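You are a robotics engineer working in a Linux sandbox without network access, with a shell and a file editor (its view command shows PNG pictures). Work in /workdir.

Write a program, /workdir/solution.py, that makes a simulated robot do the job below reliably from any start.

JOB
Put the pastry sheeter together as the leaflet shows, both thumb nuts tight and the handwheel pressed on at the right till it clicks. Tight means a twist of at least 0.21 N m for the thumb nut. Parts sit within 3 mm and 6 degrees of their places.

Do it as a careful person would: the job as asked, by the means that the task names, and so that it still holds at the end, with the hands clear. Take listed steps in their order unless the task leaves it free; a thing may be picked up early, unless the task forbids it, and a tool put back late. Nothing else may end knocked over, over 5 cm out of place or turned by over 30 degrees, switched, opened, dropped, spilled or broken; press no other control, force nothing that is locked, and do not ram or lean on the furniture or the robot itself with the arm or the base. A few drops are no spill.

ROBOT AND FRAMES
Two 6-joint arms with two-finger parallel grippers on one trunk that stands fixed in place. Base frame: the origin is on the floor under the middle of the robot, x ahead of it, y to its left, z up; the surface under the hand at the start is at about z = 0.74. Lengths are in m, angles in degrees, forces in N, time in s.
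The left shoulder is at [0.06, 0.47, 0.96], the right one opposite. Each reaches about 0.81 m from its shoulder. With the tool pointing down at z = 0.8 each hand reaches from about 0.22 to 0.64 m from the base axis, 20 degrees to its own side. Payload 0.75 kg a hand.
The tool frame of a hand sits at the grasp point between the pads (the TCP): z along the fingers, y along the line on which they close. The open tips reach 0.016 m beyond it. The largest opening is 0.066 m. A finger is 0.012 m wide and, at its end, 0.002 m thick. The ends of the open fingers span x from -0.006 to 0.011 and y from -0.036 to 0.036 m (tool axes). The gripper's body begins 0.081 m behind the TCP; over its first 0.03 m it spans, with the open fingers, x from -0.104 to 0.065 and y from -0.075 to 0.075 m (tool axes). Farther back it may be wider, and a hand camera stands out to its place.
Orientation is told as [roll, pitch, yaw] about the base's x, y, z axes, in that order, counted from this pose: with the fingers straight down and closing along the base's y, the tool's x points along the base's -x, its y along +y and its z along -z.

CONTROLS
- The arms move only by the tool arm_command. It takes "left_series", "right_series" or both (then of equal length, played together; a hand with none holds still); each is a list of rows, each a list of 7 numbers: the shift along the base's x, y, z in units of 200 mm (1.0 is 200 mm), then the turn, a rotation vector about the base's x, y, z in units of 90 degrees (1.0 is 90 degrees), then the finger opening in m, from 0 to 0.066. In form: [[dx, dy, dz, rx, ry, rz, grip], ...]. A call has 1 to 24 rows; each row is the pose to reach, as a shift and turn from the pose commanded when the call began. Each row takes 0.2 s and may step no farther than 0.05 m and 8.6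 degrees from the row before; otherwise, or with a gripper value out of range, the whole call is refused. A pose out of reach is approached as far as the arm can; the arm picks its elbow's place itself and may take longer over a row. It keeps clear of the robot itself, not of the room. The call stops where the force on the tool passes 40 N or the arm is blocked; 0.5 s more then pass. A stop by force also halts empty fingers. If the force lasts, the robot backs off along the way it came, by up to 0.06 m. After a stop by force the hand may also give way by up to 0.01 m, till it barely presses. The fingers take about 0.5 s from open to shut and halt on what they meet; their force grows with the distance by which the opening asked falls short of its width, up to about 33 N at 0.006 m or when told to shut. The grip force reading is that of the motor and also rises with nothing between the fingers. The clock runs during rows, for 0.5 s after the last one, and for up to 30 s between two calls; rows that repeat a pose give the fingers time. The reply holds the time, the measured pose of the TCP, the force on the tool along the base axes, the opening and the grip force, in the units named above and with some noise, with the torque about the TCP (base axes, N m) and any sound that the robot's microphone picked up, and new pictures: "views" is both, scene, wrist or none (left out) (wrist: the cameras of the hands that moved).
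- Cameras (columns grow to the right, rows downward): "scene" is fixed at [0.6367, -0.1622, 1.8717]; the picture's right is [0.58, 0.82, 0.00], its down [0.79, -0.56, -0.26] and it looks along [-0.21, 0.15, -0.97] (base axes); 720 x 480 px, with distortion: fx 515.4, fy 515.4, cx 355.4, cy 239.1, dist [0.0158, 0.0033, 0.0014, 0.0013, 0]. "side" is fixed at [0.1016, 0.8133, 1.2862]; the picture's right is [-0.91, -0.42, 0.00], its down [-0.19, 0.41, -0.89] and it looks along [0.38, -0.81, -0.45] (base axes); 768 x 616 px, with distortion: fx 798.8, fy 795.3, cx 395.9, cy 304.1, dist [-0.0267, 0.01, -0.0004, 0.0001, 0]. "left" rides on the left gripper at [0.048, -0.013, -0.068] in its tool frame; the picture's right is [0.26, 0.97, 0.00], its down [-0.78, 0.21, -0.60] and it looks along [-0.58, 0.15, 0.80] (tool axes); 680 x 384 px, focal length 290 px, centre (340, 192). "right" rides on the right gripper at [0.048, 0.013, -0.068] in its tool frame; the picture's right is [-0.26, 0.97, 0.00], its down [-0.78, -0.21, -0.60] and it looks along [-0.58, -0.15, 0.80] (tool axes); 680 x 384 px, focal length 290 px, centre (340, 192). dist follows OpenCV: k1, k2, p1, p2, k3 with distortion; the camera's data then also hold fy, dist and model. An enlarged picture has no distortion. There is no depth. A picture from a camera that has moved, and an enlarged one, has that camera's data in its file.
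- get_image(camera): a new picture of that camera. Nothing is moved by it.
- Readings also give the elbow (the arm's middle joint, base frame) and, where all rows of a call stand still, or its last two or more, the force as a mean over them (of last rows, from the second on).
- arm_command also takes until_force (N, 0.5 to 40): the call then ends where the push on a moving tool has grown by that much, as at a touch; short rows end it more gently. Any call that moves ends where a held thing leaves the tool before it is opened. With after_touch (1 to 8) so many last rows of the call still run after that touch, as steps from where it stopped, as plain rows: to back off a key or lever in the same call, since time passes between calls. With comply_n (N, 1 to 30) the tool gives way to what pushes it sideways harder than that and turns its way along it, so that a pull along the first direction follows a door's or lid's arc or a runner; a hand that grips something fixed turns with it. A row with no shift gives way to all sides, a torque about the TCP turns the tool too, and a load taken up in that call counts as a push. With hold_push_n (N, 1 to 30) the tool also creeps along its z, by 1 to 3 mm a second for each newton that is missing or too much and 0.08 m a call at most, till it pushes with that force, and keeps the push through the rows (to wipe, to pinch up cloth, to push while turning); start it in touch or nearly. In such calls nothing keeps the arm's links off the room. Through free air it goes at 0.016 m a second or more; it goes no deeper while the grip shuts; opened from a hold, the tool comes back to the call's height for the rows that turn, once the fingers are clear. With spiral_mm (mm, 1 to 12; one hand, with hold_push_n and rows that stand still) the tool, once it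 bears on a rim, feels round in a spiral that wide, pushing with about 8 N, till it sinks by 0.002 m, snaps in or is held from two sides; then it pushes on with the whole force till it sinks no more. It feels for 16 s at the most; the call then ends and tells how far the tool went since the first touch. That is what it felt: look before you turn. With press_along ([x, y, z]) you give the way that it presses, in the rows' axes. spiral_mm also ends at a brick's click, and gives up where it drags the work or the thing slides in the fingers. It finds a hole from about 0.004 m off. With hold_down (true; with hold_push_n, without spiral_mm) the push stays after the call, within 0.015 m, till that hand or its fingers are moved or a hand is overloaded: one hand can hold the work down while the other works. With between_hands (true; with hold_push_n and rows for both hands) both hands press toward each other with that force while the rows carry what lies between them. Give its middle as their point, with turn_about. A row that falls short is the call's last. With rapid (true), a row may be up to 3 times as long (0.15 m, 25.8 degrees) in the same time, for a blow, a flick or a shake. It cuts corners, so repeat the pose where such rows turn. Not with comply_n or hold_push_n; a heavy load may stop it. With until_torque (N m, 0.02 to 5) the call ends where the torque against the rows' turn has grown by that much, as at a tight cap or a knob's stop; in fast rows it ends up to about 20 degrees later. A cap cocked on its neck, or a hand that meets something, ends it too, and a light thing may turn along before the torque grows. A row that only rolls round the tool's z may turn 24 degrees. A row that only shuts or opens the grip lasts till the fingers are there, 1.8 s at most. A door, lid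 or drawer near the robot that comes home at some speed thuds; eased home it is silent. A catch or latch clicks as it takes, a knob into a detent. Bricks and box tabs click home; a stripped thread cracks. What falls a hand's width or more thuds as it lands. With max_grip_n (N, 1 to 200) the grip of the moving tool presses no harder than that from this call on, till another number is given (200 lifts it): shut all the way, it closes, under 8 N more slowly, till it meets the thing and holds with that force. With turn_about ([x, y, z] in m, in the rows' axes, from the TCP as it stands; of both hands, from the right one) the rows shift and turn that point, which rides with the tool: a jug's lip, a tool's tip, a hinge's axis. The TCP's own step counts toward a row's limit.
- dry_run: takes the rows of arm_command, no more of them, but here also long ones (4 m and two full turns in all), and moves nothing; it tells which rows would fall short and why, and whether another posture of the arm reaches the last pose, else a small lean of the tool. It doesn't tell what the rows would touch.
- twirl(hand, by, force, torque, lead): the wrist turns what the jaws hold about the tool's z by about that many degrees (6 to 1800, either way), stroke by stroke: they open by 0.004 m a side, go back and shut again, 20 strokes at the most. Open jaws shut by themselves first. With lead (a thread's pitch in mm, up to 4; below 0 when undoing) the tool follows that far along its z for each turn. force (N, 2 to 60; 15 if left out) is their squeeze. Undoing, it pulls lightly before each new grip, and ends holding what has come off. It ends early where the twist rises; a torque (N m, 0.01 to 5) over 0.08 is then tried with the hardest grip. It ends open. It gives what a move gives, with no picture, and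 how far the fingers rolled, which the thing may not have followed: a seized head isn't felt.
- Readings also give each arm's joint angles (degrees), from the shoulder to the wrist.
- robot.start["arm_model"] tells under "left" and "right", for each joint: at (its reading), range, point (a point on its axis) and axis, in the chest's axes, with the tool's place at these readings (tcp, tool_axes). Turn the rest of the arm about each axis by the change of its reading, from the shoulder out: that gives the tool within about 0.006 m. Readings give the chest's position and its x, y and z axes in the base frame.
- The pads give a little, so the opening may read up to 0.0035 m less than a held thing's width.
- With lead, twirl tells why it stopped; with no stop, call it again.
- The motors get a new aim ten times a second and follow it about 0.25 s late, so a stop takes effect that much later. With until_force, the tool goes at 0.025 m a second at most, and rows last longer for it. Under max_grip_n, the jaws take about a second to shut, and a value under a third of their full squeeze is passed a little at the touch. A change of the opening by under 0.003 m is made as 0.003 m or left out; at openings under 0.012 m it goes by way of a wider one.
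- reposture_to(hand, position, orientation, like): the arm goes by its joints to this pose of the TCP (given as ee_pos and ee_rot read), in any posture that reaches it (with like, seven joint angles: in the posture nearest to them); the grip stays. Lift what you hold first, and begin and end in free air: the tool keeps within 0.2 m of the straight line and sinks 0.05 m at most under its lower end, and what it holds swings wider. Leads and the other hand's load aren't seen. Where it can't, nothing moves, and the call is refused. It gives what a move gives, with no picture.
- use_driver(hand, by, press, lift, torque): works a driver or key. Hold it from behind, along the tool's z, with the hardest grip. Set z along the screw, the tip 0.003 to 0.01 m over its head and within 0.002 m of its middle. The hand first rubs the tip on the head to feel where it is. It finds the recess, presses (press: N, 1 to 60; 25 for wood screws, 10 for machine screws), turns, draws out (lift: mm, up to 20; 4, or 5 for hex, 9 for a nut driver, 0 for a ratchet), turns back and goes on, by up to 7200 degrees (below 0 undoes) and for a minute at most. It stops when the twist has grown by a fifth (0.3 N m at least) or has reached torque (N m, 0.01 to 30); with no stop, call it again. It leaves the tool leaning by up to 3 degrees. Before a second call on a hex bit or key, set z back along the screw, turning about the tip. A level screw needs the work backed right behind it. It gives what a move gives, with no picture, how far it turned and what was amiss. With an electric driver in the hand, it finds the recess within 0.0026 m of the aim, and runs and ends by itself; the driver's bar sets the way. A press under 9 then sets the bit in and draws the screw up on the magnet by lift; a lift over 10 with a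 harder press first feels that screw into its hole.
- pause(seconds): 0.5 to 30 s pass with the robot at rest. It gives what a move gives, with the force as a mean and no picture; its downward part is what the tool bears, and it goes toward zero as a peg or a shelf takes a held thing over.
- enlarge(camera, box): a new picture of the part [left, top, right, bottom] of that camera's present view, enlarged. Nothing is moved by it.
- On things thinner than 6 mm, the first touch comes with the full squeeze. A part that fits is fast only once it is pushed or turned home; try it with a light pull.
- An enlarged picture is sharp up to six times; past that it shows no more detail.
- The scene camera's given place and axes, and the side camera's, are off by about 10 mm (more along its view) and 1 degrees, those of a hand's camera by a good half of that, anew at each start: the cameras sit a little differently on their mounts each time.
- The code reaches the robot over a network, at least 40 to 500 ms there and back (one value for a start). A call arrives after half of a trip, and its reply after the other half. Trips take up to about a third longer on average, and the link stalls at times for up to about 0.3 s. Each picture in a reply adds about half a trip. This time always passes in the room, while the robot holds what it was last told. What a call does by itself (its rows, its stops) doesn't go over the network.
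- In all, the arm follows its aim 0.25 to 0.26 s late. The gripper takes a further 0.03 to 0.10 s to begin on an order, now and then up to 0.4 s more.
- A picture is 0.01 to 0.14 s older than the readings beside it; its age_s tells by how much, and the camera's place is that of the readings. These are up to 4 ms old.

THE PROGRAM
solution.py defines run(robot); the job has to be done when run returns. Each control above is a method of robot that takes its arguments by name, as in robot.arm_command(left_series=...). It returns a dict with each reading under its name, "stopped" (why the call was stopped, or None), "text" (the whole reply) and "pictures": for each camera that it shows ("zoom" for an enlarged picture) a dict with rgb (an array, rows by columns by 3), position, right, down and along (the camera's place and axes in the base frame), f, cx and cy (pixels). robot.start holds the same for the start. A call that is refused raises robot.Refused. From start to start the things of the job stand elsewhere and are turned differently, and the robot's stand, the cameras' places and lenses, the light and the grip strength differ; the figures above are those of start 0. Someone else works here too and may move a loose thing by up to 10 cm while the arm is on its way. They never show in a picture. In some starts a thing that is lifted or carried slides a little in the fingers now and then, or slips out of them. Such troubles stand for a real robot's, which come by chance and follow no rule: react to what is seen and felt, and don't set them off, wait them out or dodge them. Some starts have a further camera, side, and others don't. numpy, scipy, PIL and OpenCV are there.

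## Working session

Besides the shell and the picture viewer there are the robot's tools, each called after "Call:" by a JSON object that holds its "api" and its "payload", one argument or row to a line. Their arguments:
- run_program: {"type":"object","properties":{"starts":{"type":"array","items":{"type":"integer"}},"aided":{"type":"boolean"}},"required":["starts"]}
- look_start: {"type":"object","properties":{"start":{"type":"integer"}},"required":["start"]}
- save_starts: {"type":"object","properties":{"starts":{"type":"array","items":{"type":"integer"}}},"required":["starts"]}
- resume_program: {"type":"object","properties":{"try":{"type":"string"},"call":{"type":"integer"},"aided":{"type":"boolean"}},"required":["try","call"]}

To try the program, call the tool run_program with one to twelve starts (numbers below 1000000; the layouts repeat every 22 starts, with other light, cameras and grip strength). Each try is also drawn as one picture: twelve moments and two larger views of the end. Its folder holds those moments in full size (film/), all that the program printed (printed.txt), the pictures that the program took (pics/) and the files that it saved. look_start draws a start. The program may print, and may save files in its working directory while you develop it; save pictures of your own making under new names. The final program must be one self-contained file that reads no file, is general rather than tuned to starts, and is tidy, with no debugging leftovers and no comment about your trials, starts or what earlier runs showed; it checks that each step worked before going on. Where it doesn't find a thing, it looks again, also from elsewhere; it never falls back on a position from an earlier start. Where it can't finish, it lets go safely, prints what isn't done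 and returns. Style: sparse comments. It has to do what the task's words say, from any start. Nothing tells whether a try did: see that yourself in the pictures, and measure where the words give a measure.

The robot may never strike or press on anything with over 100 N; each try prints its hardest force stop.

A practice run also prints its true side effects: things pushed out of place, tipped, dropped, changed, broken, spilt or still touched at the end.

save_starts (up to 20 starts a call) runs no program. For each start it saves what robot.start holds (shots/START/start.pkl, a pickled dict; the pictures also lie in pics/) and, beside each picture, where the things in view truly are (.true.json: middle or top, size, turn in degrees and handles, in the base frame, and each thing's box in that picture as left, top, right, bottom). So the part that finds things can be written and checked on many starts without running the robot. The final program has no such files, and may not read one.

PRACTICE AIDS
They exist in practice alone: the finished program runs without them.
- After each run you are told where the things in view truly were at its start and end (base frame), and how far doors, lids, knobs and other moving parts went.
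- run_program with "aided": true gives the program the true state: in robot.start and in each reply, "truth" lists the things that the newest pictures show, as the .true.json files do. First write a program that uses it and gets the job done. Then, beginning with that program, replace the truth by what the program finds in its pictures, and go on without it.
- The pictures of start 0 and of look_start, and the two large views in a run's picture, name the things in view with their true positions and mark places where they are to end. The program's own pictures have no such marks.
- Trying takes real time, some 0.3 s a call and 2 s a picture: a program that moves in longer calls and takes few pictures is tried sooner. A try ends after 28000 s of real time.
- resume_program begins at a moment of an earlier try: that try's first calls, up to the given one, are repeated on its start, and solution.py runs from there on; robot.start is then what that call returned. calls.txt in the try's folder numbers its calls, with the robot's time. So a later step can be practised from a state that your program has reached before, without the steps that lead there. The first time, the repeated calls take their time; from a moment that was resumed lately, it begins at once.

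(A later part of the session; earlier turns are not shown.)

```bash
cd /workdir && cat src/70_find.py src/80_cell.py
```

```text
# ---------------------------------------------------------------- finding things

MAT_TOP = 0.755


def plan_view(shot, view, xs, ys, z):
    """The picture as a map of the level z, with rows along xs, and which of its cells are in view."""
    grid = np.stack(np.broadcast_arrays(xs[:, None], ys[None], z), -1)
    C = apply(inv(shot.T), grid)
    uv = view.project(C).astype(np.float32)
    return cv2.remap(view.rgb, uv, None, cv2.INTER_LINEAR).astype(np.float32), view.contains(uv) & (C[..., 2] > 0)


def find_mat(shot):
    """The world's pose in the frame of shot, whose z is the base's, from the blue of the mat."""
    cell = 5 * MM
    xs, ys = np.arange(-0.1, 1.1, cell), np.arange(-0.9, 0.9, cell)
    image, seen = plan_view(shot, shot.views[0], xs, ys, MAT_TOP)
    bright = image.min(2)
    white = np.median(image[seen & (bright >= np.percentile(bright[seen], 80))], axis=0)
    r, g, b = ((image + 8) / white).transpose(2, 0, 1)
    blue = (b > 1.3 * r) & (b > 1.08 * g) & (b > 0.25)
    votes = (seen * (blue - 0.6 * (~blue & (b > 0.55)) - 0.1 * ~blue)).astype(np.float32)
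    size = tuple(round((high - low) * MM / cell) | 1 for low, high in (MAT_Y, MAT_X))
    best = 0, None
    for angle in np.arange(-60, 61):
        M = cv2.getRotationMatrix2D((len(ys) / 2, len(xs) / 2), angle, 1)
        level = cv2.warpAffine(votes, M, votes.shape[::-1], flags=cv2.WARP_INVERSE_MAP | cv2.INTER_LINEAR)
        _, share, _, (j, i) = cv2.minMaxLoc(cv2.blur(level, size, borderType=cv2.BORDER_CONSTANT))
        if share > best[0]:
            y, x = M @ [j, i, 1] * cell + [ys[0], xs[0]]
            best = share, pose([x, y, MAT_TOP], turn(Z * angle * DEG)) @ at(-np.mean(MAT_X), 0, 0)
    return best[1] if best[0] > 0.1 else None


def locate_scene(shot, others=()):
    """Settles a fixed camera whose pose is off by a little, mostly by a turn about itself."""
    prior = hinged(shot.T, np.zeros(3), stiffness([6 * MM, 6 * MM, 12 * MM], 1.0 * DEG, shot.T[:3, :3]))
    return search(shot, [shot], [FRAME, MAT], others, prior, 5 * MM, 1500)


def beyond_mat(point):
    """How far a point lies outside the mat, and the way out over that edge."""
    gaps = np.r_[MAT_X[0] * MM - point[0], point[0] - MAT_X[1] * MM, MAT_Y[0] * MM - point[1], point[1] - MAT_Y[1] * MM]
    return gaps.max(), (-X, X, -Y, Y)[gaps.argmax()]


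def settle(kind, T):
    """How a part that is level with the mat at T may come to lie: on it, off it or over its edge."""
    centre, corners = apply(T, kind.shape.centre), apply(T, kind.shape.vertices)
    gap, out = beyond_mat(centre)
    feet = (corners[corners[:, 2] < 1.5 * MM] - centre) @ out + gap
    poses = [T] if gap < 7 * MM else []
    if gap > -5 * MM and feet.min() < 0 and feet.max() > 17 * MM:
        tip = np.cross(Z, out) * np.arcsin(-BENCH / feet.max())
        poses.append(moved(T, np.r_[0, 0, 0, tip], (centre - gap * out) * [1, 1, 0]))
    if gap > -3 * MM and feet.min() > -14 * MM or not poses:
        poses.append(moved(T, BENCH * Z))
    return poses


def resting(part, shift, angle, rise=1.0 * MM):
    """What is known of the pose of a part that lies somewhere about here."""
    level = np.abs(part.T[2, :3]).max() > np.cos(3 * DEG) or part.kind.holder is not None
    rise, lean = (rise, 1.0 * DEG) if level else (4 * MM, 8 * DEG)
    return stiffness([shift, shift, rise], [lean, lean, angle])


def gripped(T, tool, slip, settled=False):
    """What is known of the pose T of a part between the fingers; slip widens the ways it can slide."""
    play = np.array([0.6, 0.4, 0.6, 0.6, 0.6, 0.6]) * (0.33 if settled else 1) * (1 + slip) ** 0.5
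    spread = np.hypot(play, [2.5 * min(slip, 4), 0, 2.5 * min(slip, 4), 0, 5 * slip, 0])
    return hinged(T, apply(tool, 0.01 * Z), stiffness(spread[:3] * MM, spread[3:] * DEG, tool[:3, :3]))


def search_held(part, tool, shots, others, prior, grain, count):
    """Fits a held part in the hand's shot and then in a fixed camera's, if there is one.

    What the second adds is shared between the part's pose in the hand and the hand's own.
    Returns the fit, and the correction that is due to the hand."""
    near = search(part, shots[:1], [part], others, prior, grain, count, 2, 4)
    if len(shots) == 1:
        return near, pose()
    lengthwise = np.r_[near.T[:3, 1], 0, 0, 0] * 1.8 * MM
    play = np.linalg.inv(np.linalg.inv(prior) + np.outer(lengthwise, lengthwise))
    play = np.linalg.inv(play + (near.information - prior) / 4)
    doubt = play + np.linalg.inv(hinged(near.T, tool[:3, 3], stiffness(0.8 * MM, 0.25 * DEG)))
    far = search(part, shots[1:], [part], others, np.linalg.inv(doubt), max(grain, 0.8 * MM), count, 2, 4)
    part.T = moved(near.T, play @ np.linalg.solve(doubt, offset(far.T, near.T)))
    matches = match(shots[:1], [part], others, 0.6 * MM, 4) + match(shots[1:], [Body(part.shape, far.T)], others, 0.6 * MM, 8)
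    return Fit(part.T, matches, far.information), far.T @ inv(part.T)


def colours(rgb, white):
    """Which pixels could belong to the mat, and which to parts of each colour."""
    r, g, b = np.moveaxis((rgb.astype(np.float32) + 6) / (white + 6), -1, 0)
    warmth, value = np.log(r / b), np.maximum(np.maximum(r, g), b)
    green = g > 1.12 * np.maximum(r, b)
    mat = (warmth < -0.24) & ~green
    grey = ~mat & ~green & (warmth < 0.25)
    return {'mat': mat, 'green': green, 'warm': ~mat & ~green & ~grey, 'steel': grey,
            'black': grey & (value < 0.6), 'glare': grey & (value > 0.7)}


def whiteness(shot):
    """The colour of the bench and the sheeter's pale frame in this shot."""
    image, seen = plan_view(shot, shot.views[0], np.arange(-0.22, 0.3, 0.005), np.arange(-0.6, 0.6, 0.005), BENCH)
    pixels = image[seen]
    if len(pixels) < 50:
        return np.full(3, 200.0)
    grey = pixels[np.ptp(pixels, axis=1) < 0.22 * pixels.max(1) + 1]
    if len(grey) < 50:
        return np.full(3, 200.0)
    return np.maximum(np.median(grey[grey.min(1) >= np.percentile(grey.min(1), 70)], axis=0), 110)


def silhouette(size, project, bodies):
    mask = np.zeros(size, np.uint8)
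    for body in bodies:
        for corners in body.shape.corners:
            uv = np.clip(project(apply(body.T, corners)), -3000, 3000)
            cv2.fillConvexPoly(mask, cv2.convexHull(np.round(uv).astype(np.int32)), 1)
    return mask


def tint(shot, part, others):
    """The share of the part's outline in the shot that has its colour, less that of a rim around it."""
    back = inv(shot.T)
    centre = apply(back, part.centre)
    view = max(shot.views, key=lambda v: v.f * v.contains(v.project(centre)))
    step = max(int(0.5 * MM * view.f / max(centre[2], 0.02)), 1)
    rgb = cv2.blur(view.rgb, (3, 3))[::step, ::step]

    def mask(bodies):
        return silhouette(rgb.shape[:2], lambda P: view.project(apply(back, P)) / step, bodies)

    front = [b for b in list(others) + shot.covers() if b is not part and norm(b.centre - part.centre) < 0.3
             and apply(back, apply(b.T, b.shape.vertices))[:, 2].min() > 0]
    own, free = mask([part]), mask(front) == 0
    width = 2 * max(int(3 * MM * view.f / max(centre[2], 0.02) / step), 2) + 1
    rim = cv2.dilate(own, np.ones((width, width), np.uint8)) > cv2.dilate(own, np.ones((3, 3), np.uint8))
    inside, around = rgb[(own > 0) & free], rgb[rim & free]
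    if min(len(inside), len(around)) < 10:
        return 0.7
    classes = colours(inside, whiteness(shot))
    like = classes[part.kind.colour]
    if part.kind.colour == 'warm' and beyond_mat(part.centre)[0] < 0:
        like = like | classes['glare']
    if part.kind.colour == 'black':
        like = classes['steel'] & ~classes['glare']
    shaded = inside.max(1) < 0.6 * np.percentile(around.max(1), 75)
    share = min((like | shaded).mean(), 3 * like.mean() + (part.kind.colour in ('black', 'steel')))
    if part.kind.colour != 'steel' and like.any():
        usual = np.median(inside[like], axis=0) + 8
        ratio = np.log((around + 8.0) / usual)
        share -= ((np.abs(ratio.mean(1)) < 0.3) & (np.ptp(ratio, axis=1) < 0.14)).mean()
    return np.clip(1.2 * share, 0, 1)


def guesses(shot, kind, place, radius, count):
    """The count poses for each way of lying, within radius of place, that best match the edges."""
    back, eye = inv(shot.T), shot.T[:3, 3]
    centre = apply(back, place)
    view = max(shot.views, key=lambda v: v.f * v.contains(v.project(centre)))
    one = Shot(shot.T, [view], shot.riders)
    grain = max(1.0 * MM if kind.small else 1.8 * MM, radius / 50)
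    k = int(np.clip(np.round(np.log2(grain * view.f / max(centre[2], 0.02))), 0, 4))
    span = int(np.clip(radius * view.f / max(centre[2], 0.02) / 2 ** k, 2, 70))
    maps = np.pad(view.closeness(k), ((0, 0), (span, span), (span, span)), constant_values=0.15)
    windows = np.lib.stride_tricks.sliding_window_view(maps, (2 * span + 1,) * 2, (1, 2))
    chosen = []
    for rest in kind.rests:
        found = []
        for heading in kind.headings(rest, 24 if kind.small else 72):
            T = settle(kind, pose(place * [1, 1, 0]) @ heading)[0]
            P, t = one.visible(view, Body(kind.shape, T), (), 2 ** k * (2.5 if kind.small else 4))
            if len(P) < 12:
                continue
            uv = view.project(apply(back, P))
            tangent = view.project(apply(back, P + 1e-4 * t)) - uv
            b = np.round(np.arctan2(-tangent[:, 0], tangent[:, 1]) * 8 / np.pi).astype(int) % 8
            u, v = (uv / 2 ** k + 1.5).astype(int).T
            _, top, _, peak = cv2.minMaxLoc(windows[b, v, u].mean(0))
            middle = apply(T, kind.shape.centre)
            ray = shot.T[:3, :3] @ view.rays(view.project(apply(back, middle)) + (np.array(peak) - span) * 2 ** k)
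            found.append(((top - 0.2) * len(P) ** 0.3, heading, ray / min(ray[2], -0.05)))
        taken = []
        for rate, heading, ray in sorted(found, key=lambda f: -f[0]):
            if len(taken) < count and all(kind.likeness(heading, other)[1] > 17 * DEG for other in taken):
                taken.append(heading)
                height = apply(heading, kind.shape.centre)[2] - eye[2]
                for T in settle(kind, pose((eye + ray * height) * [1, 1, 0]) @ heading):
                    chosen.append((rate, moved(T, ray * [1, 1, 0] * (apply(T, kind.shape.centre)[2] - eye[2] - height))))
    return [T for rate, T in chosen if rate > 0.55 * max(c[0] for c in chosen)]


def appraise(shot, part, located, others, trust=0.0):
    """The merit of a fitted part, from 0 to 1, and its rank among rival explanations.

    The colour of a part that is expected there counts at least trust."""
    merit = 0 if clashes(part, others) else located.score * max(tint(shot, part, others), trust)
    usual = 1 if part.T[2, 2] > 0.8 or part.kind.holder is not None else 0.95 if part.kind.small else 0.75
    floating = beyond_mat(part.centre)[0] > 2.5 * MM and apply(part.T, part.shape.vertices)[:, 2].min() > -6 * MM
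    return merit, merit * located.count ** 0.15 * usual * (0.88 if floating else 1)


def identify(shot, kind, place, radius, others, trust=0.0):
    """The best explanation of the shot by a part of this kind near place: rank, merit and part."""
    best = 0, 0, None
    for T in guesses(shot, kind, place, radius, 3 if kind.small else 2):
        part = Part(kind, T)
        near = [b for b in others if norm(b.centre - part.centre) < b.shape.radius + 0.2]
        prior = resting(part, 2 * MM, (6 if kind.small else 2.5) * DEG)
        merit, rank = appraise(shot, part, search(part, [shot], [part], near, prior, 0.8 * MM, 600, 1, 4), near, trust)
        if rank > best[0]:
            best = rank, merit, part
    return best


def clashes(part, others):
    points = apply(part.T, part.kind.skin[::3])
    return any((other.distance(points) < (-3 if other is MAT else -1) * MM).mean() > 0.04 for other in [MAT, *others]
               if other is not part and other is not HOLDERS
               and norm(other.centre - part.centre) < other.shape.radius + part.shape.radius)


def patches(shot, kind, known):
    """Places where the shot shows the kind's colour and nothing known, the likeliest first."""
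    cell, level = 2 * MM, 8 * MM
    xs, ys = np.arange(-0.24, 0.28, cell), np.arange(-0.68, 0.68, cell)
    image, seen = plan_view(shot, shot.views[0], xs, ys, level)
    eye = shot.T[:3, 3]

    def project(P):
        P = eye + (P - eye) * (level - eye[2]) / np.minimum(P[:, 2:] - eye[2], -0.01)
        return (P[:, 1::-1] - [ys[0], xs[0]]) / cell

    hidden = cv2.dilate(silhouette(seen.shape, project, known + shot.covers()), np.ones((3, 3), np.uint8))
    hidden[np.ix_(xs > 0.19, (ys > -0.3) & (ys < 0.22))] = 1
    on_mat = cv2.erode(silhouette(seen.shape, project, [MAT]), np.ones((7, 7), np.uint8)) > 0
    classes = colours(image, whiteness(shot))
    like = {'steel': classes['steel'] & on_mat, 'warm': classes['warm'] | classes['glare'] & on_mat}
    like = (like.get(kind.colour, classes[kind.colour]) & seen & (hidden == 0)).astype(np.float32)
    if kind.small:
        response = cv2.blur(like, (11, 11)) - 1.3 * cv2.blur(like, (35, 35))
    else:
        response = cv2.GaussianBlur(like, (0, 0), 11) - 0.3 * cv2.blur(like, (101, 101))
    response[xs < -0.228] = 0
    while True:
        _, top, _, (j, i) = cv2.minMaxLoc(response)
        if top < 0.15:
            return
        yield np.array([xs[i], ys[j], level]), top
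        cv2.circle(response, (j, i), 12 if kind.small else 28, 0, -1)


# ---------------------------------------------------------------- the workplace

def around(place, extent):
    return place + np.array(list(itertools.product((-extent, extent), (-extent, extent), (-0.015, 0.02))))


class Workplace:
    """The two arms and what is known of the things on the bench."""

    def __init__(self, robot):
        self.robot, self.kinds, self.parts = robot, make_kinds(), []
        self.seats = make_seats(self.kinds)
        self.scene, self.trunk, self.arms, self.reserved = None, None, [], []
        self.wide, FRAME.T = View(robot.start['pictures']['scene']), pose()

    def set_up(self):
        for name in ('scene', 'side', 'left', 'right'):
            picture = self.robot.start['pictures'].get(name)
            world = picture and find_mat(Shot(camera_pose(picture), [View(picture)]))
            if world is not None:
                break
        else:
            raise Trouble('the mat is not in sight')
        self.scene = inv(world) @ camera_pose(self.robot.start['pictures']['scene'])
        self.trunk = Body(TRUNK, inv(world), 'trunk')
        self.arms = [Arm(self.robot, side, inv(world)) for side in ('left', 'right')]
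        for arm in self.arms:
            arm.synchronise()
        for arm in self.arms:
            self.calibrate(arm)
            self.trunk.T = arm.model.base
            self.park(arm)

    def bodies(self, *without):
        return [b for b in [FRAME, HOLDERS] + self.parts if b not in without]

    def terrain(self, *without):
        return Terrain(self.bodies(*without) + [MAT, LEAFLET, self.trunk])

    def park(self, arm):
        if not arm.parked:
            arm.travel(arm.PARKED, self.terrain())

    def take_turn(self, arm):
        for other in self.arms:
            if other is not arm:
                self.park(other)

    def viewpoints(self, arm, target, distances, floor, count=1500):
        """Readings at which the hand's camera looks at target past the fingers, well above the level floor."""
        rng = np.random.default_rng(len(arm.model.sightings))
        sight = Rotation.from_euler('zyz', rng.uniform([-180, 0, -180], [180, 58, 180], (count, 3)), True).as_matrix()
        seen_at = np.column_stack([rng.uniform(-0.35, 0.35, count), rng.uniform(-0.38, -0.22, count), np.ones(count)])
        cameras = np.tile(np.eye(4), (count, 1, 1))
        cameras[:, :3, :3] = sight @ DOWN @ Rotation.from_rotvec(np.cross(unit(seen_at), Z)).as_matrix()
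        cameras[:, :3, 3] = target + sight[:, :, 2] * rng.uniform(*distances, (count, 1))
        tools = cameras @ inv(arm.model.mount)
        arm.fix = np.eye(4)
        q, cost = arm.postures(tools)
        terrain, found = self.terrain(), []
        for i in np.argsort(cost)[:min(np.isfinite(cost).sum(), 120)]:
            points = arm.outline(tools[i], WIDE)[::4]
            if points[:, 2].min() > floor and terrain.headroom(points)[-1] > 0.025:
                found.append((q[i], cost[i], cameras[i]))
        return found

    def calibrate(self, arm):
        """Looks at the sheeter's frame from many postures, each time from the least known."""
        landmarks, middle = [FRAME, MAT], 0.07 * Z
        corners = np.array(list(itertools.product((-0.1, 0.1), (-0.11, 0.11), (0, 0.15))))
        for _ in range(14):
            known = len(arm.model.sightings)
            if known >= 7:
                return
            views = self.viewpoints(arm, middle, (0.24, 0.42), 0.24 if known < 2 else 0.19)
            if not views:
                break
            if known < 2:
                views.sort(key=lambda v: v[1] + norm(v[0] - arm.q))
                q = next(v[0] for v in views if norm(v[0] - arm.q) > 0.3)
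            else:
                q = max(views, key=lambda v: np.linalg.slogdet(arm.model.doubt(v[0]))[1] - 0.3 * v[1])[0]
            self.take_turn(arm)
            arm.travel(q, self.terrain())
            arm.sight(arm.shoot(*[corners] * (known > 1)), landmarks, [FRAME], fresh=known < 4)
        if len(arm.model.sightings) < 4:
            raise Trouble(f'the {arm.side} hand does not see the sheeter')

    def missing(self, kind):
        return sum(s.kind is kind for s in self.seats) - sum(p.kind is kind for p in self.parts)

    def overview(self):
        """A shot of the whole bench from the fixed camera, with the arms out of the way."""
        self.take_turn(None)
        shot = Shot(self.scene, [View(self.robot.get_image(camera='scene')['pictures']['scene'])])
        locate_scene(shot, self.bodies())
        shot.views += close_up(self.robot, 'scene', shot, apply(FRAME.T, FRAME.shape.vertices))
        located = fit(shot, [shot], [FRAME, MAT], self.bodies(), 3 * MM, stiffness(0.02, 1 * DEG))
        log(f'overview {located.score:.2f}') #DBG
        keep('overview', shot, [FRAME, MAT], self.bodies()) #DBG
        self.scene = shot.T
        return shot

    def witness(self, body):
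        """The fixed camera's close view of a body, past the arms."""
        links = [Body(b.shape, inv(self.scene) @ b.T, b.name, b.margin) for arm in self.arms for b in arm.links()]
        shot = Shot(self.scene, [self.wide], links)
        shot.views = close_up(self.robot, 'scene', shot, apply(body.T, body.shape.vertices))
        return shot

    def follow_sheeter(self):
        """Notes where the sheeter has slid to, if the fixed camera sees that it has."""
        shot, others = self.witness(FRAME), self.bodies()
        still = Fit(shot.T, match([shot], [FRAME], others, 0.6 * MM, 4), None)
        for spread, grain in ((2, 1.2), (30, 4)):
            shot.T = self.scene
            prior = hinged(shot.T, FRAME.T[:3, 3], stiffness(np.r_[spread, spread, 0.1] * MM, np.r_[0.03, 0.03, spread ** 0.6] * DEG))
            located = search(shot, [shot], [FRAME], others, prior, grain * MM, int(500 * grain), 2, 4)
            if located.score > 0.5 or still.count < 300:
                break
        step = offset(self.scene @ inv(shot.T) @ FRAME.T, FRAME.T) * [1, 1, 0, 0, 0, 1]
        slide = moved(FRAME.T, step) @ inv(FRAME.T)
        log(f' sheeter {still.score:.2f} -> {located.score:.2f} n {located.count}', step / UNITS) #DBG
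        keep('sheeter', shot, [FRAME], others) #DBG
        if located.count > 200 and located.score > max(0.5, still.score + 0.06) and norm(step[:2]) + 0.1 * abs(step[5]) > 0.8 * MM:
            for thing in [FRAME, *self.seats, *(p for p in self.parts if p.seat)]:
                thing.T = slide @ thing.T
            for seat in self.seats:
                seat.way, seat.lean = slide[:3, :3] @ seat.way, slide[:3, :3] @ seat.lean

    def closer(self, shot, camera, points):
        return Shot(shot.T, shot.views[:1] + close_up(self.robot, camera, shot, points), shot.riders)

    def examine(self, shot, camera, kinds, place, radius, without=None):
        """Takes a closer picture of a place and names the part there, or returns None."""
        closer = self.closer(shot, camera, around(place, max(kind.shape.radius for kind in kinds) + radius))
        found = [identify(closer, kind, place, radius, self.bodies(without)) for kind in kinds]
        _, merit, part = max(found, key=lambda f: f[0])
        keep('examine', closer, [part] if part else [], self.bodies(without)) #DBG
        log(f' examine {camera}', (place / MM).round(), [(k.name, round(float(f[1]), 2)) for k, f in zip(kinds, found)], part and tell(part.T)) #DBG
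        return part if merit > 0.5 else None

    def hunt(self, shot, camera, kinds):
        """Adds the missing parts of these kinds that the shot shows."""
        for kind in sorted(kinds, key=lambda k: (k.holder is None, -k.shape.radius)):
            if self.missing(kind) and kind.holder is not None:
                part = Part(kind, kind.holder.copy())
                if self.confirm(self.closer(shot, camera, apply(part.T, part.shape.vertices)), part, 3 * MM) > 0.4:
                    self.parts.append(part)
            tried = []
            while self.missing(kind) and len(tried) < 5:
                places = (p for p, _ in patches(shot, kind, self.bodies())
                          if all(norm(p - t) > kind.shape.radius * 0.6 for t in tried))
                place = next(places, None)
                if place is None:
                    break
                tried.append(place)
                alike = [k for k in self.kinds.values() if self.missing(k) and k.small and k.colour == kind.colour]
                part = self.examine(shot, camera, alike if kind.small else [kind], place, 0.016 if kind.small else 0.05)
                if part:
                    self.parts.append(part)

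    def confirm(self, shot, part, reach):
        """Fits a part that should be about where it was, and returns the merit of that."""
        others = self.bodies(part)
        located = fit(part, [shot], [part], others, reach, resting(part, reach, 4 * DEG), gap=4)
        merit = located.score * tint(shot, part, others)
        log(f' confirm {part.name} {located.score:.2f} {merit:.2f} n {located.count}', tell(part.T)) #DBG
        keep('confirm', shot, [part], others) #DBG
        return merit
```

```bash
cd /workdir && cat src/85_plan.py src/88_handling.py
```

```text
# ---------------------------------------------------------------- choosing grasps

HOVER, REGRASP = 0.045, 7.0
CRAMPED = [np.inf, 5, 1.2, 0.2, 0]


def backed_off(tools):
    """Tool poses drawn back from a grasp, half along the fingers and half upwards."""
    tools = np.array(tools)
    tools[..., :3, 3] += HOVER * unit(Z - tools[..., :3, 2])
    return tools


def room(terrain, T, width):
    """How cramped the open hand is at T and on its way there, and the opening that suits."""
    out = backed_off(T)[:3, 3] - T[:3, 3]
    best, shut = (np.inf, 0), apply(T, hand_points(width)[:2 * len(FINGER_POINTS)])
    for spare, penalty in ((13 * MM, 0), (6 * MM, 0.7)):
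        opening = min(width + spare, WIDE)
        if best[0] > penalty:
            hand = apply(T, hand_points(opening))
            level = terrain.clearance(np.vstack([hand, shut, hand[::2] + 0.25 * out, hand[1::2] + 0.6 * out]))
            if level and terrain.clearance(np.vstack([hand[-len(PALM_POINTS):], hand[::2] + out])) > 2:
                best = min(best, (CRAMPED[level] + penalty, opening))
    return best


def blindness(arm, kind, grasp):
    """How uncertain the hand's camera leaves the ends of a part that is held by this grasp."""
    if arm not in grasp.doubts:
        fingers = Body(finger_shape(grasp.width), inv(arm.model.mount), margin=2.5 * MM)
        shot = Shot(grasp.T @ arm.model.mount, [arm.view], [fingers])
        P, t = shot.visible(arm.view, Body(kind.shape, pose()), (), 3)
        keep = arm.view.contains(arm.view.project(apply(inv(shot.T), P)), 15)
        sight = P[keep] - shot.T[:3, 3]
        g = unit(np.cross(t[keep], sight)) * arm.view.f / norm(sight, axis=1, keepdims=True)
        J = np.hstack([g, np.cross(P[keep], g)]) / 3
        covariance = np.linalg.inv(J.T @ J + gripped(pose(), grasp.T, 1))
        slopes = [lever(pose(), end)[:3] for end in kind.ends]
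        grasp.doubts[arm] = np.sqrt(max(np.linalg.eigvalsh(A @ covariance @ A.T)[-1] for A in slopes))
    return grasp.doubts[arm]


class Station:
    """A pose of a part, and what it costs each arm to hold it there by each grasp.

    The costs leave out the obstacles until refine has been called."""

    def __init__(self, kind, T, grasps, arms, seat=None, askew=0.8):
        self.grasps, self.arms, self.seat, self.exact = grasps, arms, seat, False
        poses = T @ (seat.turns if seat else kind.twins)
        tools = poses[:, None] @ np.array([g.T for g in grasps])
        twin, self.index = np.nonzero((tools[..., 2, 2] < -0.25) & (np.abs(tools[..., 2, 1]) < askew))
        tools = tools[twin, self.index]
        floor = 0 if T[2, 3] > 0 and beyond_mat(T[:3, 3])[0] < -0.05 else BENCH
        above = (tools[:, 2, :3] @ HAND_CORNERS.T).min(1) + tools[:, 2, 3] > floor
        self.poses, self.tools, self.index = poses[twin[above]], tools[above], self.index[above]
        stops = [self.tools, backed_off(self.tools)]
        if seat:
            stops[1] = pose(-seat.way * (seat.gates[0] + 0.02)) @ self.tools
        self.strain = np.full((len(arms), len(self.tools)), np.inf)
        if len(self.tools):
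            lean = (np.arccos(np.clip(-self.tools[:, 2, 2], -1, 1)) / (45 * DEG)) ** 2
            for i, arm in enumerate(arms):
                self.strain[i] = arm.postures(np.vstack(stops), kind.weight)[1].reshape(len(stops), -1).max(0)
            self.strain = self.strain * (1 if seat else 0.6) + 0.4 * lean + (seat.awkwardness(self.poses) if seat else 0)
        self.openings, self.releases = np.zeros((2, len(self.tools)))
        self._tabulate()

    def _tabulate(self):
        self.costs = np.full((len(self.arms), len(self.grasps)), np.inf)
        for costs, strain in zip(self.costs, self.strain):
            np.minimum.at(costs, self.index, strain)

    def refine(self, terrain, failures=()):
        for arm, tool in failures:
            alike = np.abs(np.einsum('nij,ij->nj', self.tools[:, :3, 1:3], tool[:3, 1:3])).min(1)
            self.strain[self.arms.index(arm)] += 4 * alike ** 12
        rises = np.unique(np.array([0.1, 0.5, 1]) * self.seat.drop) if self.seat else [0]
        for k in np.flatnonzero(np.isfinite(self.strain).any(0)):
            best = np.inf
            for rise in rises:
                if best > 100 * rise:
                    T = moved(self.tools[k], -self.seat.way * rise) if rise else self.tools[k]
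                    cost, opening = room(terrain, T, self.grasps[self.index[k]].width)
                    if cost + 100 * rise < best:
                        best, self.openings[k], self.releases[k] = cost + 100 * rise, opening, rise
            for strain, arm in zip(self.strain, self.arms):
                strain[k] += best if terrain.clearance(arm.forearm(self.tools[k])) == 4 else np.inf
                if self.seat and self.seat.kind.long and np.isfinite(strain[k]):
                    strain[k] += 0.7 * np.log(max(blindness(arm, self.seat.kind, self.grasps[self.index[k]]) / MM, 1)) ** 2
        self.exact = True
        self._tabulate()
        return self

    def hold(self, arm, grasp):
        k = np.where(self.index == grasp, self.strain[arm], np.inf).argmin()
        return Hold(self.poses[k], self.tools[k], self.openings[k], self.releases[k], self.seat)


class Hold:
    """Where a part is taken or left, how wide the fingers open there, and how early they let go."""

    def __init__(self, T, tool, opening, release, seat):
        self.T, self.tool, self.opening, self.release, self.seat = T, tool, opening, release, seat


class Move:
    """The first leg of a route, along which a part is taken and left at holds in turn."""

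    def __init__(self, arm, grasp, holds, cost):
        self.arm, self.grasp, self.holds, self.cost = arm, grasp, holds, cost
        self.start, self.end = holds[:2]


def set_down_poses(place, part, ignore):
    """Poses in which the part can be left on free stretches of the mat, where both arms get near."""
    kind, cell = part.kind, 5
    free = Terrain(place.bodies(part, *ignore) + [LEAFLET] + place.reserved).heights[1, ::cell, ::cell] < 0
    spare = cv2.distanceTransform(free.astype(np.uint8), cv2.DIST_L2, 5) * cell * MM
    xy = (np.mgrid[:free.shape[0], :free.shape[1]].transpose(1, 2, 0) * cell + CORNER) * MM
    inside = np.minimum(xy - np.array([MAT_X[0], MAT_Y[0]]) * MM, np.array([MAT_X[1], MAT_Y[1]]) * MM - xy).min(-1)
    spare[inside < (0.006 if kind.small else -0.02)] = 0
    far = np.array([norm(xy - arm.shoulder[:2], axis=-1) for arm in place.arms])
    rests = kind.rests[:3] if kind.small else kind.rests[:1] if part.T[2, 2] > 0.5 else kind.rests[::2]
    for heading in [h for rest in rests for h in kind.headings(rest, 12)]:
        foot = np.zeros((61, 61), np.uint8)
        foot[tuple(np.round(apply(heading, kind.skin)[:, :2] / (cell * MM)).astype(int).T + 30)] = 1
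        gap = np.minimum(cv2.erode(spare, foot), 0.045)
        vacant = (gap > 0.009) & (inside > 0.02)
        for rating, count, apart in ((far.max(0) - 2 * gap, 7, 0.035), (np.abs(far - 0.5).min(0) - 3 * gap, 4, 0.12)):
            for _ in range(count):
                if vacant.any():
                    spot = xy[vacant][rating[vacant].argmin()]
                    vacant &= norm(xy - spot, axis=-1) > apart
                    yield pose([*spot, 0]) @ heading


def plan(place, part, seat, holder=None, ignore=()):
    """The next move that brings the part towards its seat, by way of the mat if need be, or None.

    Without a seat the part is only put aside. With a holder it is in that arm's hand already."""
    kind, arms, terrain = part.kind, place.arms, place.terrain(part, *ignore)
    grasps = kind.grasps + ([Grasp(inv(holder.load.T), holder.width, 0)] if holder else [])
    grip, never = np.array([g.cost for g in grasps]), np.full((len(arms), len(grasps)), np.inf)
    goal = seat and Station(kind, seat.T, grasps, arms, seat).refine(terrain, seat.failures)
    if holder:
        start, first = None, never.copy()
        first[arms.index(holder), -1] = 0
    else:
        start = Station(kind, part.T, grasps, arms).refine(terrain, part.failures)
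        first = start.costs + grip
    spots = []
    if np.isfinite(first).any() and (not goal or (first + goal.costs).min() > first.min() + (grip + goal.costs).min() + REGRASP):
        spots = [Station(kind, T, grasps, arms, askew=0.2 if goal else 0.3) for T in set_down_poses(place, part, ignore)]
    while True:
        tables = np.array([s.costs for s in spots] + [never])
        to_go, lying = [goal.costs if goal else never], []
        for _ in range(3):
            lying.append((tables + grip + (to_go[-1] if goal else 0)).min((1, 2)) + REGRASP)
            to_go.append(np.minimum(to_go[-1], (tables + lying[-1][:, None, None]).min(0)))
        total = first + to_go[-1]
        if np.isinf(total.min()):
            return None
        arm, grasp = held = np.unravel_index(total.argmin(), total.shape)
        route = [(start, held)]
        for k in (2, 1, 0):
            if to_go[k + 1][held] < to_go[k][held]:
                spot = (tables[:, held[0], held[1]] + lying[k]).argmin()
                route.append((spots[spot], held))
                held = np.unravel_index((tables[spot] + grip + (to_go[k] if goal else 0)).argmin(), total.shape)
                route.append((spots[spot], held))
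        if all(station.exact for station, _ in route[1:]):
            holds = [station and station.hold(*how) for station, how in route + [(goal, held)]]
            move = Move(arms[arm], grasps[grasp], holds, total.min())
            log(f' plan {seat.label if seat else kind.name + " aside"}: {move.arm.side} g{grasp} w{move.grasp.width/MM:.0f} cost {move.cost:.1f} via {len(route) // 2}', [round(float(s.costs[h]), 1) for s, h in route + [(goal, held)] if s], #DBG
                'tilt', [round(np.degrees(np.arccos(-(h.T @ move.grasp.T)[2, 2]))) for h in (move.start, move.end) if h], #DBG
                f'open {move.end.opening/MM:.0f} rel {move.end.release/MM:.0f}', tell(move.end.T) if route[1:] else '') #DBG
            return move
        for spot, _ in route[1:]:
            if not spot.exact:
                spot.refine(terrain)


def make_room(place, part, seat, limit):
    """A loose part that bars a route cheaper than limit, and the move that puts it aside."""
    others = [p for p in place.parts if not p.seat and p is not part and p.kind.holder is None]
    wanted = plan(place, part, seat, ignore=others)
    if wanted:
        points = np.vstack([apply(h.tool, hand_points(h.opening)) for h in wanted.holds]
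                           + [apply(h.T, part.kind.skin) for h in wanted.holds[1:-1:2]])
        others = [p for p in others if Terrain([p]).clearance(points[points[:, 2] > -5 * MM]) < 4]
        place.reserved = [Body(shape, T) for h in wanted.holds
                          for shape, T in ((part.shape, h.T), (PALM, h.tool), (finger_shape(WIDE), h.tool))]
        for other in others if wanted.cost + 3 * len(others) < limit else ():
            if move := plan(place, other, None):
                return other, move
    place.reserved = []
    return None, None


def pressing_pose(place, wheel):
    """The arm and its tool pose that set the shut fingertips on the middle of the wheel most stiffly."""
    angles = np.array(list(itertools.product(range(-45, 46, 15), range(35, 81, 5), range(0, 360, 15))))
    tools = np.tile(np.eye(4), (len(angles), 1, 1))
    tools[:, :3, :3] = Rotation.from_euler('ZXZ', angles, True).as_matrix() @ DOWN
    tools[:, :3, 3] = apply(wheel.T, -8 * MM * Y) - tools[:, :3, :3] @ TIP
    terrain, hand, best = place.terrain(wheel), hand_points(0), (np.inf, None, None)
    for arm in place.arms:
        arm.fix = np.eye(4)
        costs = np.maximum(*(arm.postures(pose(y * Y) @ tools)[1] for y in (-0.05, 0.01))) + 4 * (1 - tools[:, 1, 2] ** 2)
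        for k in np.argsort(costs):
            if costs[k] >= best[0]:
                break
            points = apply(tools[k], hand[hand[:, 2] < 8 * MM])
            level = min(terrain.clearance(points), (wheel.distance(points).min() > MARGINS).sum())
            if terrain.clearance(arm.forearm(tools[k])) == 4 and costs[k] + CRAMPED[level] < best[0]:
                best = costs[k] + CRAMPED[level], arm, tools[k]
                log(' pressing', arm.side, angles[k], f'{costs[k]:.1f} level {level}') #DBG
    if best[1] is None:
        raise Trouble('no hand can press on the handwheel')
    return best[1:]


def widest_stroke(place, nut, seat):
    """The arm and its tool poses that turn a seated nut farthest clockwise, leaning least."""
    terrain, best = place.terrain(nut), (-np.inf, None, None)
    for arm, tilt in itertools.product(place.arms, range(-60, 66, 5)):
        arm.fix = np.eye(4)
        grasp = at(0, 0, 12.5, turn(Y * tilt * DEG) @ DOWN) @ at(-3, 0, -10)
        tools = np.array([seat.T @ inv(spin) @ grasp for spin in spins(Z, 48)] * 2)
        q, cost = arm.postures(tools)
        cost = np.maximum(cost, arm.postures(pose(0.03 * Z) @ tools)[1])
        for k in np.flatnonzero(cost[:48] < 4):
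            if terrain.clearance(apply(tools[k], hand_points(0.042))) < 2 or terrain.clearance(arm.forearm(tools[k])) < 4:
                cost[k::48] = np.inf
        for first, count in itertools.product(range(48), range(8, 12)):
            run = slice(first, first + count)
            pace = np.abs(np.diff(q[run], axis=0)).max() / (7.5 * DEG)
            if cost[run].max() < 4 and pace < 2.5:
                rating = 4 * np.log(count) - cost[run].max() - pace - (tilt / 40) ** 2 - (tilt < 0)
                best = max(best, (rating, arm, tools[run]), key=lambda b: b[0])
    if best[1] is None:
        raise Trouble(f'no hand can turn the {seat.label}')
    log(f' stroke {best[1].side} {best[0]:.1f} n {len(best[2])} tilt', round(np.degrees(np.arccos(-best[2][0][2, 2]))), 'cam up', best[2][0][2, 0] > 0) #DBG
    return best[1:]


# ---------------------------------------------------------------- taking and leaving parts

class Handling(Workplace):

    def loose(self, kind):
        return [p for p in self.parts if p.kind is kind and not p.seat]

    def find(self, *kinds):
        """Looks for the missing parts of these kinds, first from the fixed camera and then from the hands."""
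        self.hunt(self.overview(), 'scene', self.kinds.values())
        for x, y in itertools.product((-0.14, 0.07), (0.36, 0.12, -0.12, -0.36)):
            if not any(map(self.missing, kinds)):
                break
            arm = self.look_at(np.array([x, y, 0]), (0.28, 0.4))
            if arm:
                self.hunt(arm.shoot(), arm.side, self.kinds.values())

    def look_at(self, place, distances=(0.17, 0.26), rating=lambda camera: -2 * camera[2, 2]):
        """Brings a free hand's camera to bear on a place from the pose that rates best. Returns that arm."""
        views = [(rating(camera) - 0.3 * cost - 0.3 * arm.parked, arm, q) for arm in self.arms if not arm.load
                 for q, cost, camera in self.viewpoints(arm, place, distances, 0.05)]
        if not views:
            return None
        _, arm, q = max(views, key=lambda v: v[0])
        self.take_turn(arm)
        arm.travel(q, self.terrain(), WIDE)
        return arm

    def recheck(self, arm, part):
        """Looks at a loose part from close by, and finds it again if it has moved a little."""
        kind, place = part.kind, part.centre
        shot = arm.shoot(around(place, min(kind.shape.radius, 0.06) + 0.006))
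        others = self.bodies(part)
        located = search(part, [shot], [part], others, resting(part, 3 * MM, 3 * DEG, 2 * MM), 0.8 * MM, 800, 2, 4)
        if located.score < 0.65 and kind.long:
            located = search(part, [shot], [part], others, resting(part, 10 * MM, 6 * DEG, 2 * MM), 1.2 * MM, 3000, 4, 4)
        merit, rank = appraise(shot, part, located, others, 0.75)
        log(f' recheck {part.name} {located.score:.2f} {merit:.2f} n {located.count}', tell(part.T), 'by', (part.centre - place) / MM) #DBG
        if merit < 0.6 or kind.small and place[2] < 0.03:
            other = identify(shot, kind, place, 0.016 if kind.small else 0.04, others, 0.7)
            log(f'   identify {other[1]:.2f} rank {other[0]:.2f} vs {rank:.2f}', other[2] and tell(other[2].T)) #DBG
            if other[0] > 1.03 * rank:
                merit, part.T = other[1], other[2].T
        keep('recheck', shot, [part], others) #DBG
        if merit < 0.42:
            self.parts.remove(part)
            raise Trouble(f'the {kind.name} is no longer where it was')

    def approach(self, part, seat, move):
        """Brings a hand near the part. Returns the move, or another that suits the part's true pose."""
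        for _ in range(4):
            if not move:
                break
            self.take_turn(move.arm)
            near, terrain = backed_off(move.start.tool), self.terrain()
            part.failures.append((move.arm, move.start.tool))
            move.arm.go(near, terrain, WIDE if terrain.clearance(apply(near, hand_points(WIDE))) == 4 else move.start.opening)
            part.failures.pop()
            self.recheck(move.arm, part)
            T, angle = part.kind.likeness(part.T, move.start.T)
            shift = norm(offset(T @ move.grasp.T, move.start.tool)[:3])
            if angle < 12 * DEG and shift < 8 * MM:
                cramped, move.start.opening = room(self.terrain(part), T @ move.grasp.T, move.grasp.width)
                if cramped < 3 or shift < 2 * MM and np.isfinite(cramped):
                    move.start.T = T
                    return move
            move = plan(self, part, seat)
        raise Trouble(f'the {part.name} keeps eluding the hand')

    def pick(self, part, move):
        arm, T = move.arm, move.start.T @ move.grasp.T
        part.failures.append((arm, T))
        arm.set_grip(move.start.opening)
        arm.line(moved(T, 0.7 * offset(backed_off(T), T)), moved(T, 1.0 * MM * Z))
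        miss = arm.reach(T, 2.2 * MM, 4)
        log(f' at grasp', offset(arm.tool, T) / UNITS) #DBG
        if miss < 3.5 * MM:
            arm.set_grip(0)
        log(f' shut {arm.opening/MM:.1f} of {move.grasp.width/MM:.1f} force', arm.reply[arm.side + '_gripper_force'], offset(arm.tool, T) / UNITS) #DBG
        if miss >= 3.5 * MM or not arm.spans(move.grasp.width):
            arm.set_grip(max(move.start.opening, min(arm.opening + 6 * MM, WIDE)))
            arm.line(backed_off(T))
            raise Trouble(f'the fingers missed the {part.name}')
        self.parts.remove(part)
        load = inv(arm.tool) @ move.start.T
        load[1, 3] -= (inv(arm.tool) @ T)[1, 3]
        arm.take(Part(part.kind, load), move.grasp.width)
        self.lift(arm, 0.04, 1)
        self.feel(arm, arm.shoot(arm.load_box()))

    def lift(self, arm, rise, margin):
        """Raises the hand until it is clear by that margin, after drawing a wheel off the shaft."""
        stops, shaft = [arm.tool], self.seats[-1]
        if arm.load and norm(offset(arm.tool @ arm.load.T, shaft.T)[:3]) < 0.025 and arm.load.kind is shaft.kind:
            stops.append(moved(arm.tool, -0.025 * shaft.way))
        stops.append(arm.above(moved(stops[-1], rise * Z), self.terrain(), margin))
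        if norm(offset(stops[-1], arm.tool)) > 0.5 * MM:
            arm.line(*stops[1:], free=False)

    def fetch(self, seat):
        """Picks up a part for the seat, first one that lies askew in it."""
        self.reserved = []
        if self.missing(seat.kind):
            self.find(seat.kind)
        if not self.loose(seat.kind):
            raise Trouble(f'no {seat.kind.name} is in sight')
        part = min(self.loose(seat.kind), key=lambda p: (norm(p.centre[:2] - seat.T[:2, 3]) > 0.04, p.tries // 2, -p.centre[1]))
        part.tries += 1
        move = plan(self, part, seat)
        if not move and (arm := self.look_at(part.centre)):
            self.recheck(arm, part)
            move = plan(self, part, seat)
        if not move or move.cost > 3 * REGRASP:
            other, aside = make_room(self, part, seat, move.cost if move else np.inf)
            if other:
                return self.pick(other, self.approach(other, None, aside))
        return self.pick(part, self.approach(part, seat, move) if move else self.go_back(part))

    def go_back(self, part):
        """Brings the hand back to where it let the part go. Returns the move that grips it there."""
        move, part.parting = part.parting, None
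        shift = move and apply(part.T @ move.grasp.T, TIP) - apply(move.start.tool, TIP)
        if not move or norm(shift) > 8 * MM:
            raise Trouble(f'no grasp takes the {part.name} to its place')
        T = moved(move.start.tool, np.r_[shift[:2], max(shift[2], 0)])
        move.start.T, move.grasp.T = part.T, inv(part.T) @ T
        self.take_turn(move.arm)
        move.arm.go(backed_off(T), self.terrain(), move.start.opening)
        move.arm.sight(move.arm.shoot(), [FRAME], self.bodies())
        return move

    def feel(self, arm, shot, settled=False):
        """Finds how the part sits between the fingers. Returns how far it has shifted."""
        if arm.opening < 0.8 * MM:
            raise Trouble(f'the {arm.load.name} has slipped out')
        tool = shot.T @ inv(arm.model.mount)
        part, shots = Part(arm.load.kind, tool @ arm.load.T), [Shot(shot.T, shot.views, shot.riders[:1])]
        if part.kind.long and norm((part.centre - FRAME.centre)[:2]) < 0.12:
            shots.append(self.witness(part))
        start, best = part.T, None
        for slip, grain, count in ((0, 0.55, 300), (1, 0.7, 600), (4, 1.4, 1800), (8, 2, 3000)):
            part.T = start
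            located, sway = search_held(part, tool, shots, self.bodies(), gripped(start, tool, slip, settled), grain * MM, count)
            if best is None or located.evidence > best.evidence + 7 * slip ** 0.5 + 0.015 * best.count:
                best, correction = located, sway
            if slip and best.score > max(0.65, arm.load.score - 0.1):
                break
        part.T = correction @ best.T #DBG
        log(f' feel {best.score:.2f} n {best.count} slip {slip}', offset(inv(tool) @ best.T, arm.load.T) / UNITS, 'sway', offset(correction @ tool, tool) / UNITS, 'sd', np.sqrt(np.diag(np.linalg.inv(best.information))) / UNITS) #DBG
        for s, tag in zip(shots, ('feel', 'witness')): keep(tag, s, [part], self.bodies()) #DBG
        if best.score < 0.3 and (best.count > 100 or not part.kind.long):
            raise Trouble(f'the {part.name} cannot be made out in the hand')
        arm.load.T, arm.load.score, arm.fix = inv(tool) @ best.T, best.score, correction @ arm.fix
        return norm(apply(best.T @ inv(start) @ tool, -0.07 * Z) - apply(tool, -0.07 * Z))

    def feel_steady(self, arm, shot):
        if self.feel(arm, shot, True) > 7 * MM:
            raise Trouble(f'the {arm.load.name} has shifted in the fingers')

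    def let_go(self, arm, opening):
        """Opens the fingers and draws the hand back. Returns the part."""
        part = Part(arm.load.kind, arm.tool @ arm.load.T)
        here = arm.tool
        part.parting = Move(arm, Grasp(inv(arm.load.T), arm.width, 0), [Hold(part.T, here, opening, 0, None)] * 2, 0)
        arm.line(here, free=False)
        arm.set_grip(opening)
        arm.take(None, 0)
        self.parts.append(part)
        arm.line(backed_off(here), free=False)
        return part

    def set_down(self, arm, move=None):
        """Leaves the load on the mat, where the move ends or else where that is easiest."""
        move = move or plan(self, arm.load, None, arm)
        if not move:
            raise Trouble(f'there is no room to leave the {arm.load.name}')
        hold = move.end
        arm.hover(moved(hold.T @ inv(arm.load.T), 0.025 * Z), self.terrain())
        self.feel_steady(arm, arm.shoot(arm.load_box()))
        T = hold.T @ inv(arm.load.T)
        arm.reach(moved(T, 6 * MM * Z), 1.5 * MM, 2)
        arm.line(moved(T, -4 * MM * Z), pace=0.004, free=False)
        log(' set down', offset(arm.tool, T) / UNITS) #DBG
        part = self.let_go(arm, hold.opening)
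        part.T = pose(part.T[:3, 3] * [1, 1, 0] + hold.T[2, 3] * Z, hold.T[:3, :3])

    def recover(self):
        """Draws the hands up into free air after trouble, and sees what they still hold."""
        for arm in self.arms:
            arm.adrift = True
            if arm.load and not arm.spans(arm.width):
                arm.set_grip(0)
                if arm.opening < 0.8 * MM:
                    arm.take(None, 0)
                arm.width = arm.opening + 0.8 * MM
            if not arm.load and arm.opening > arm.grip + 4 * MM:
                arm.set_grip(arm.opening + 8 * MM)
            if not arm.parked:
                self.lift(arm, 0, 2)
            if arm.load:
                self.feel(arm, arm.shoot(arm.load_box()), True)

    def stand_back(self):
        """Sets down whatever is still held and parks both arms."""
        for attempt in range(4):
            try:
                if attempt:
                    self.recover()
                for arm in self.arms:
                    if arm.load:
                        self.set_down(arm)
                return self.take_turn(None)
            except (Trouble, self.robot.Refused) as trouble:
                print(f'While standing back: {trouble}.')
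```

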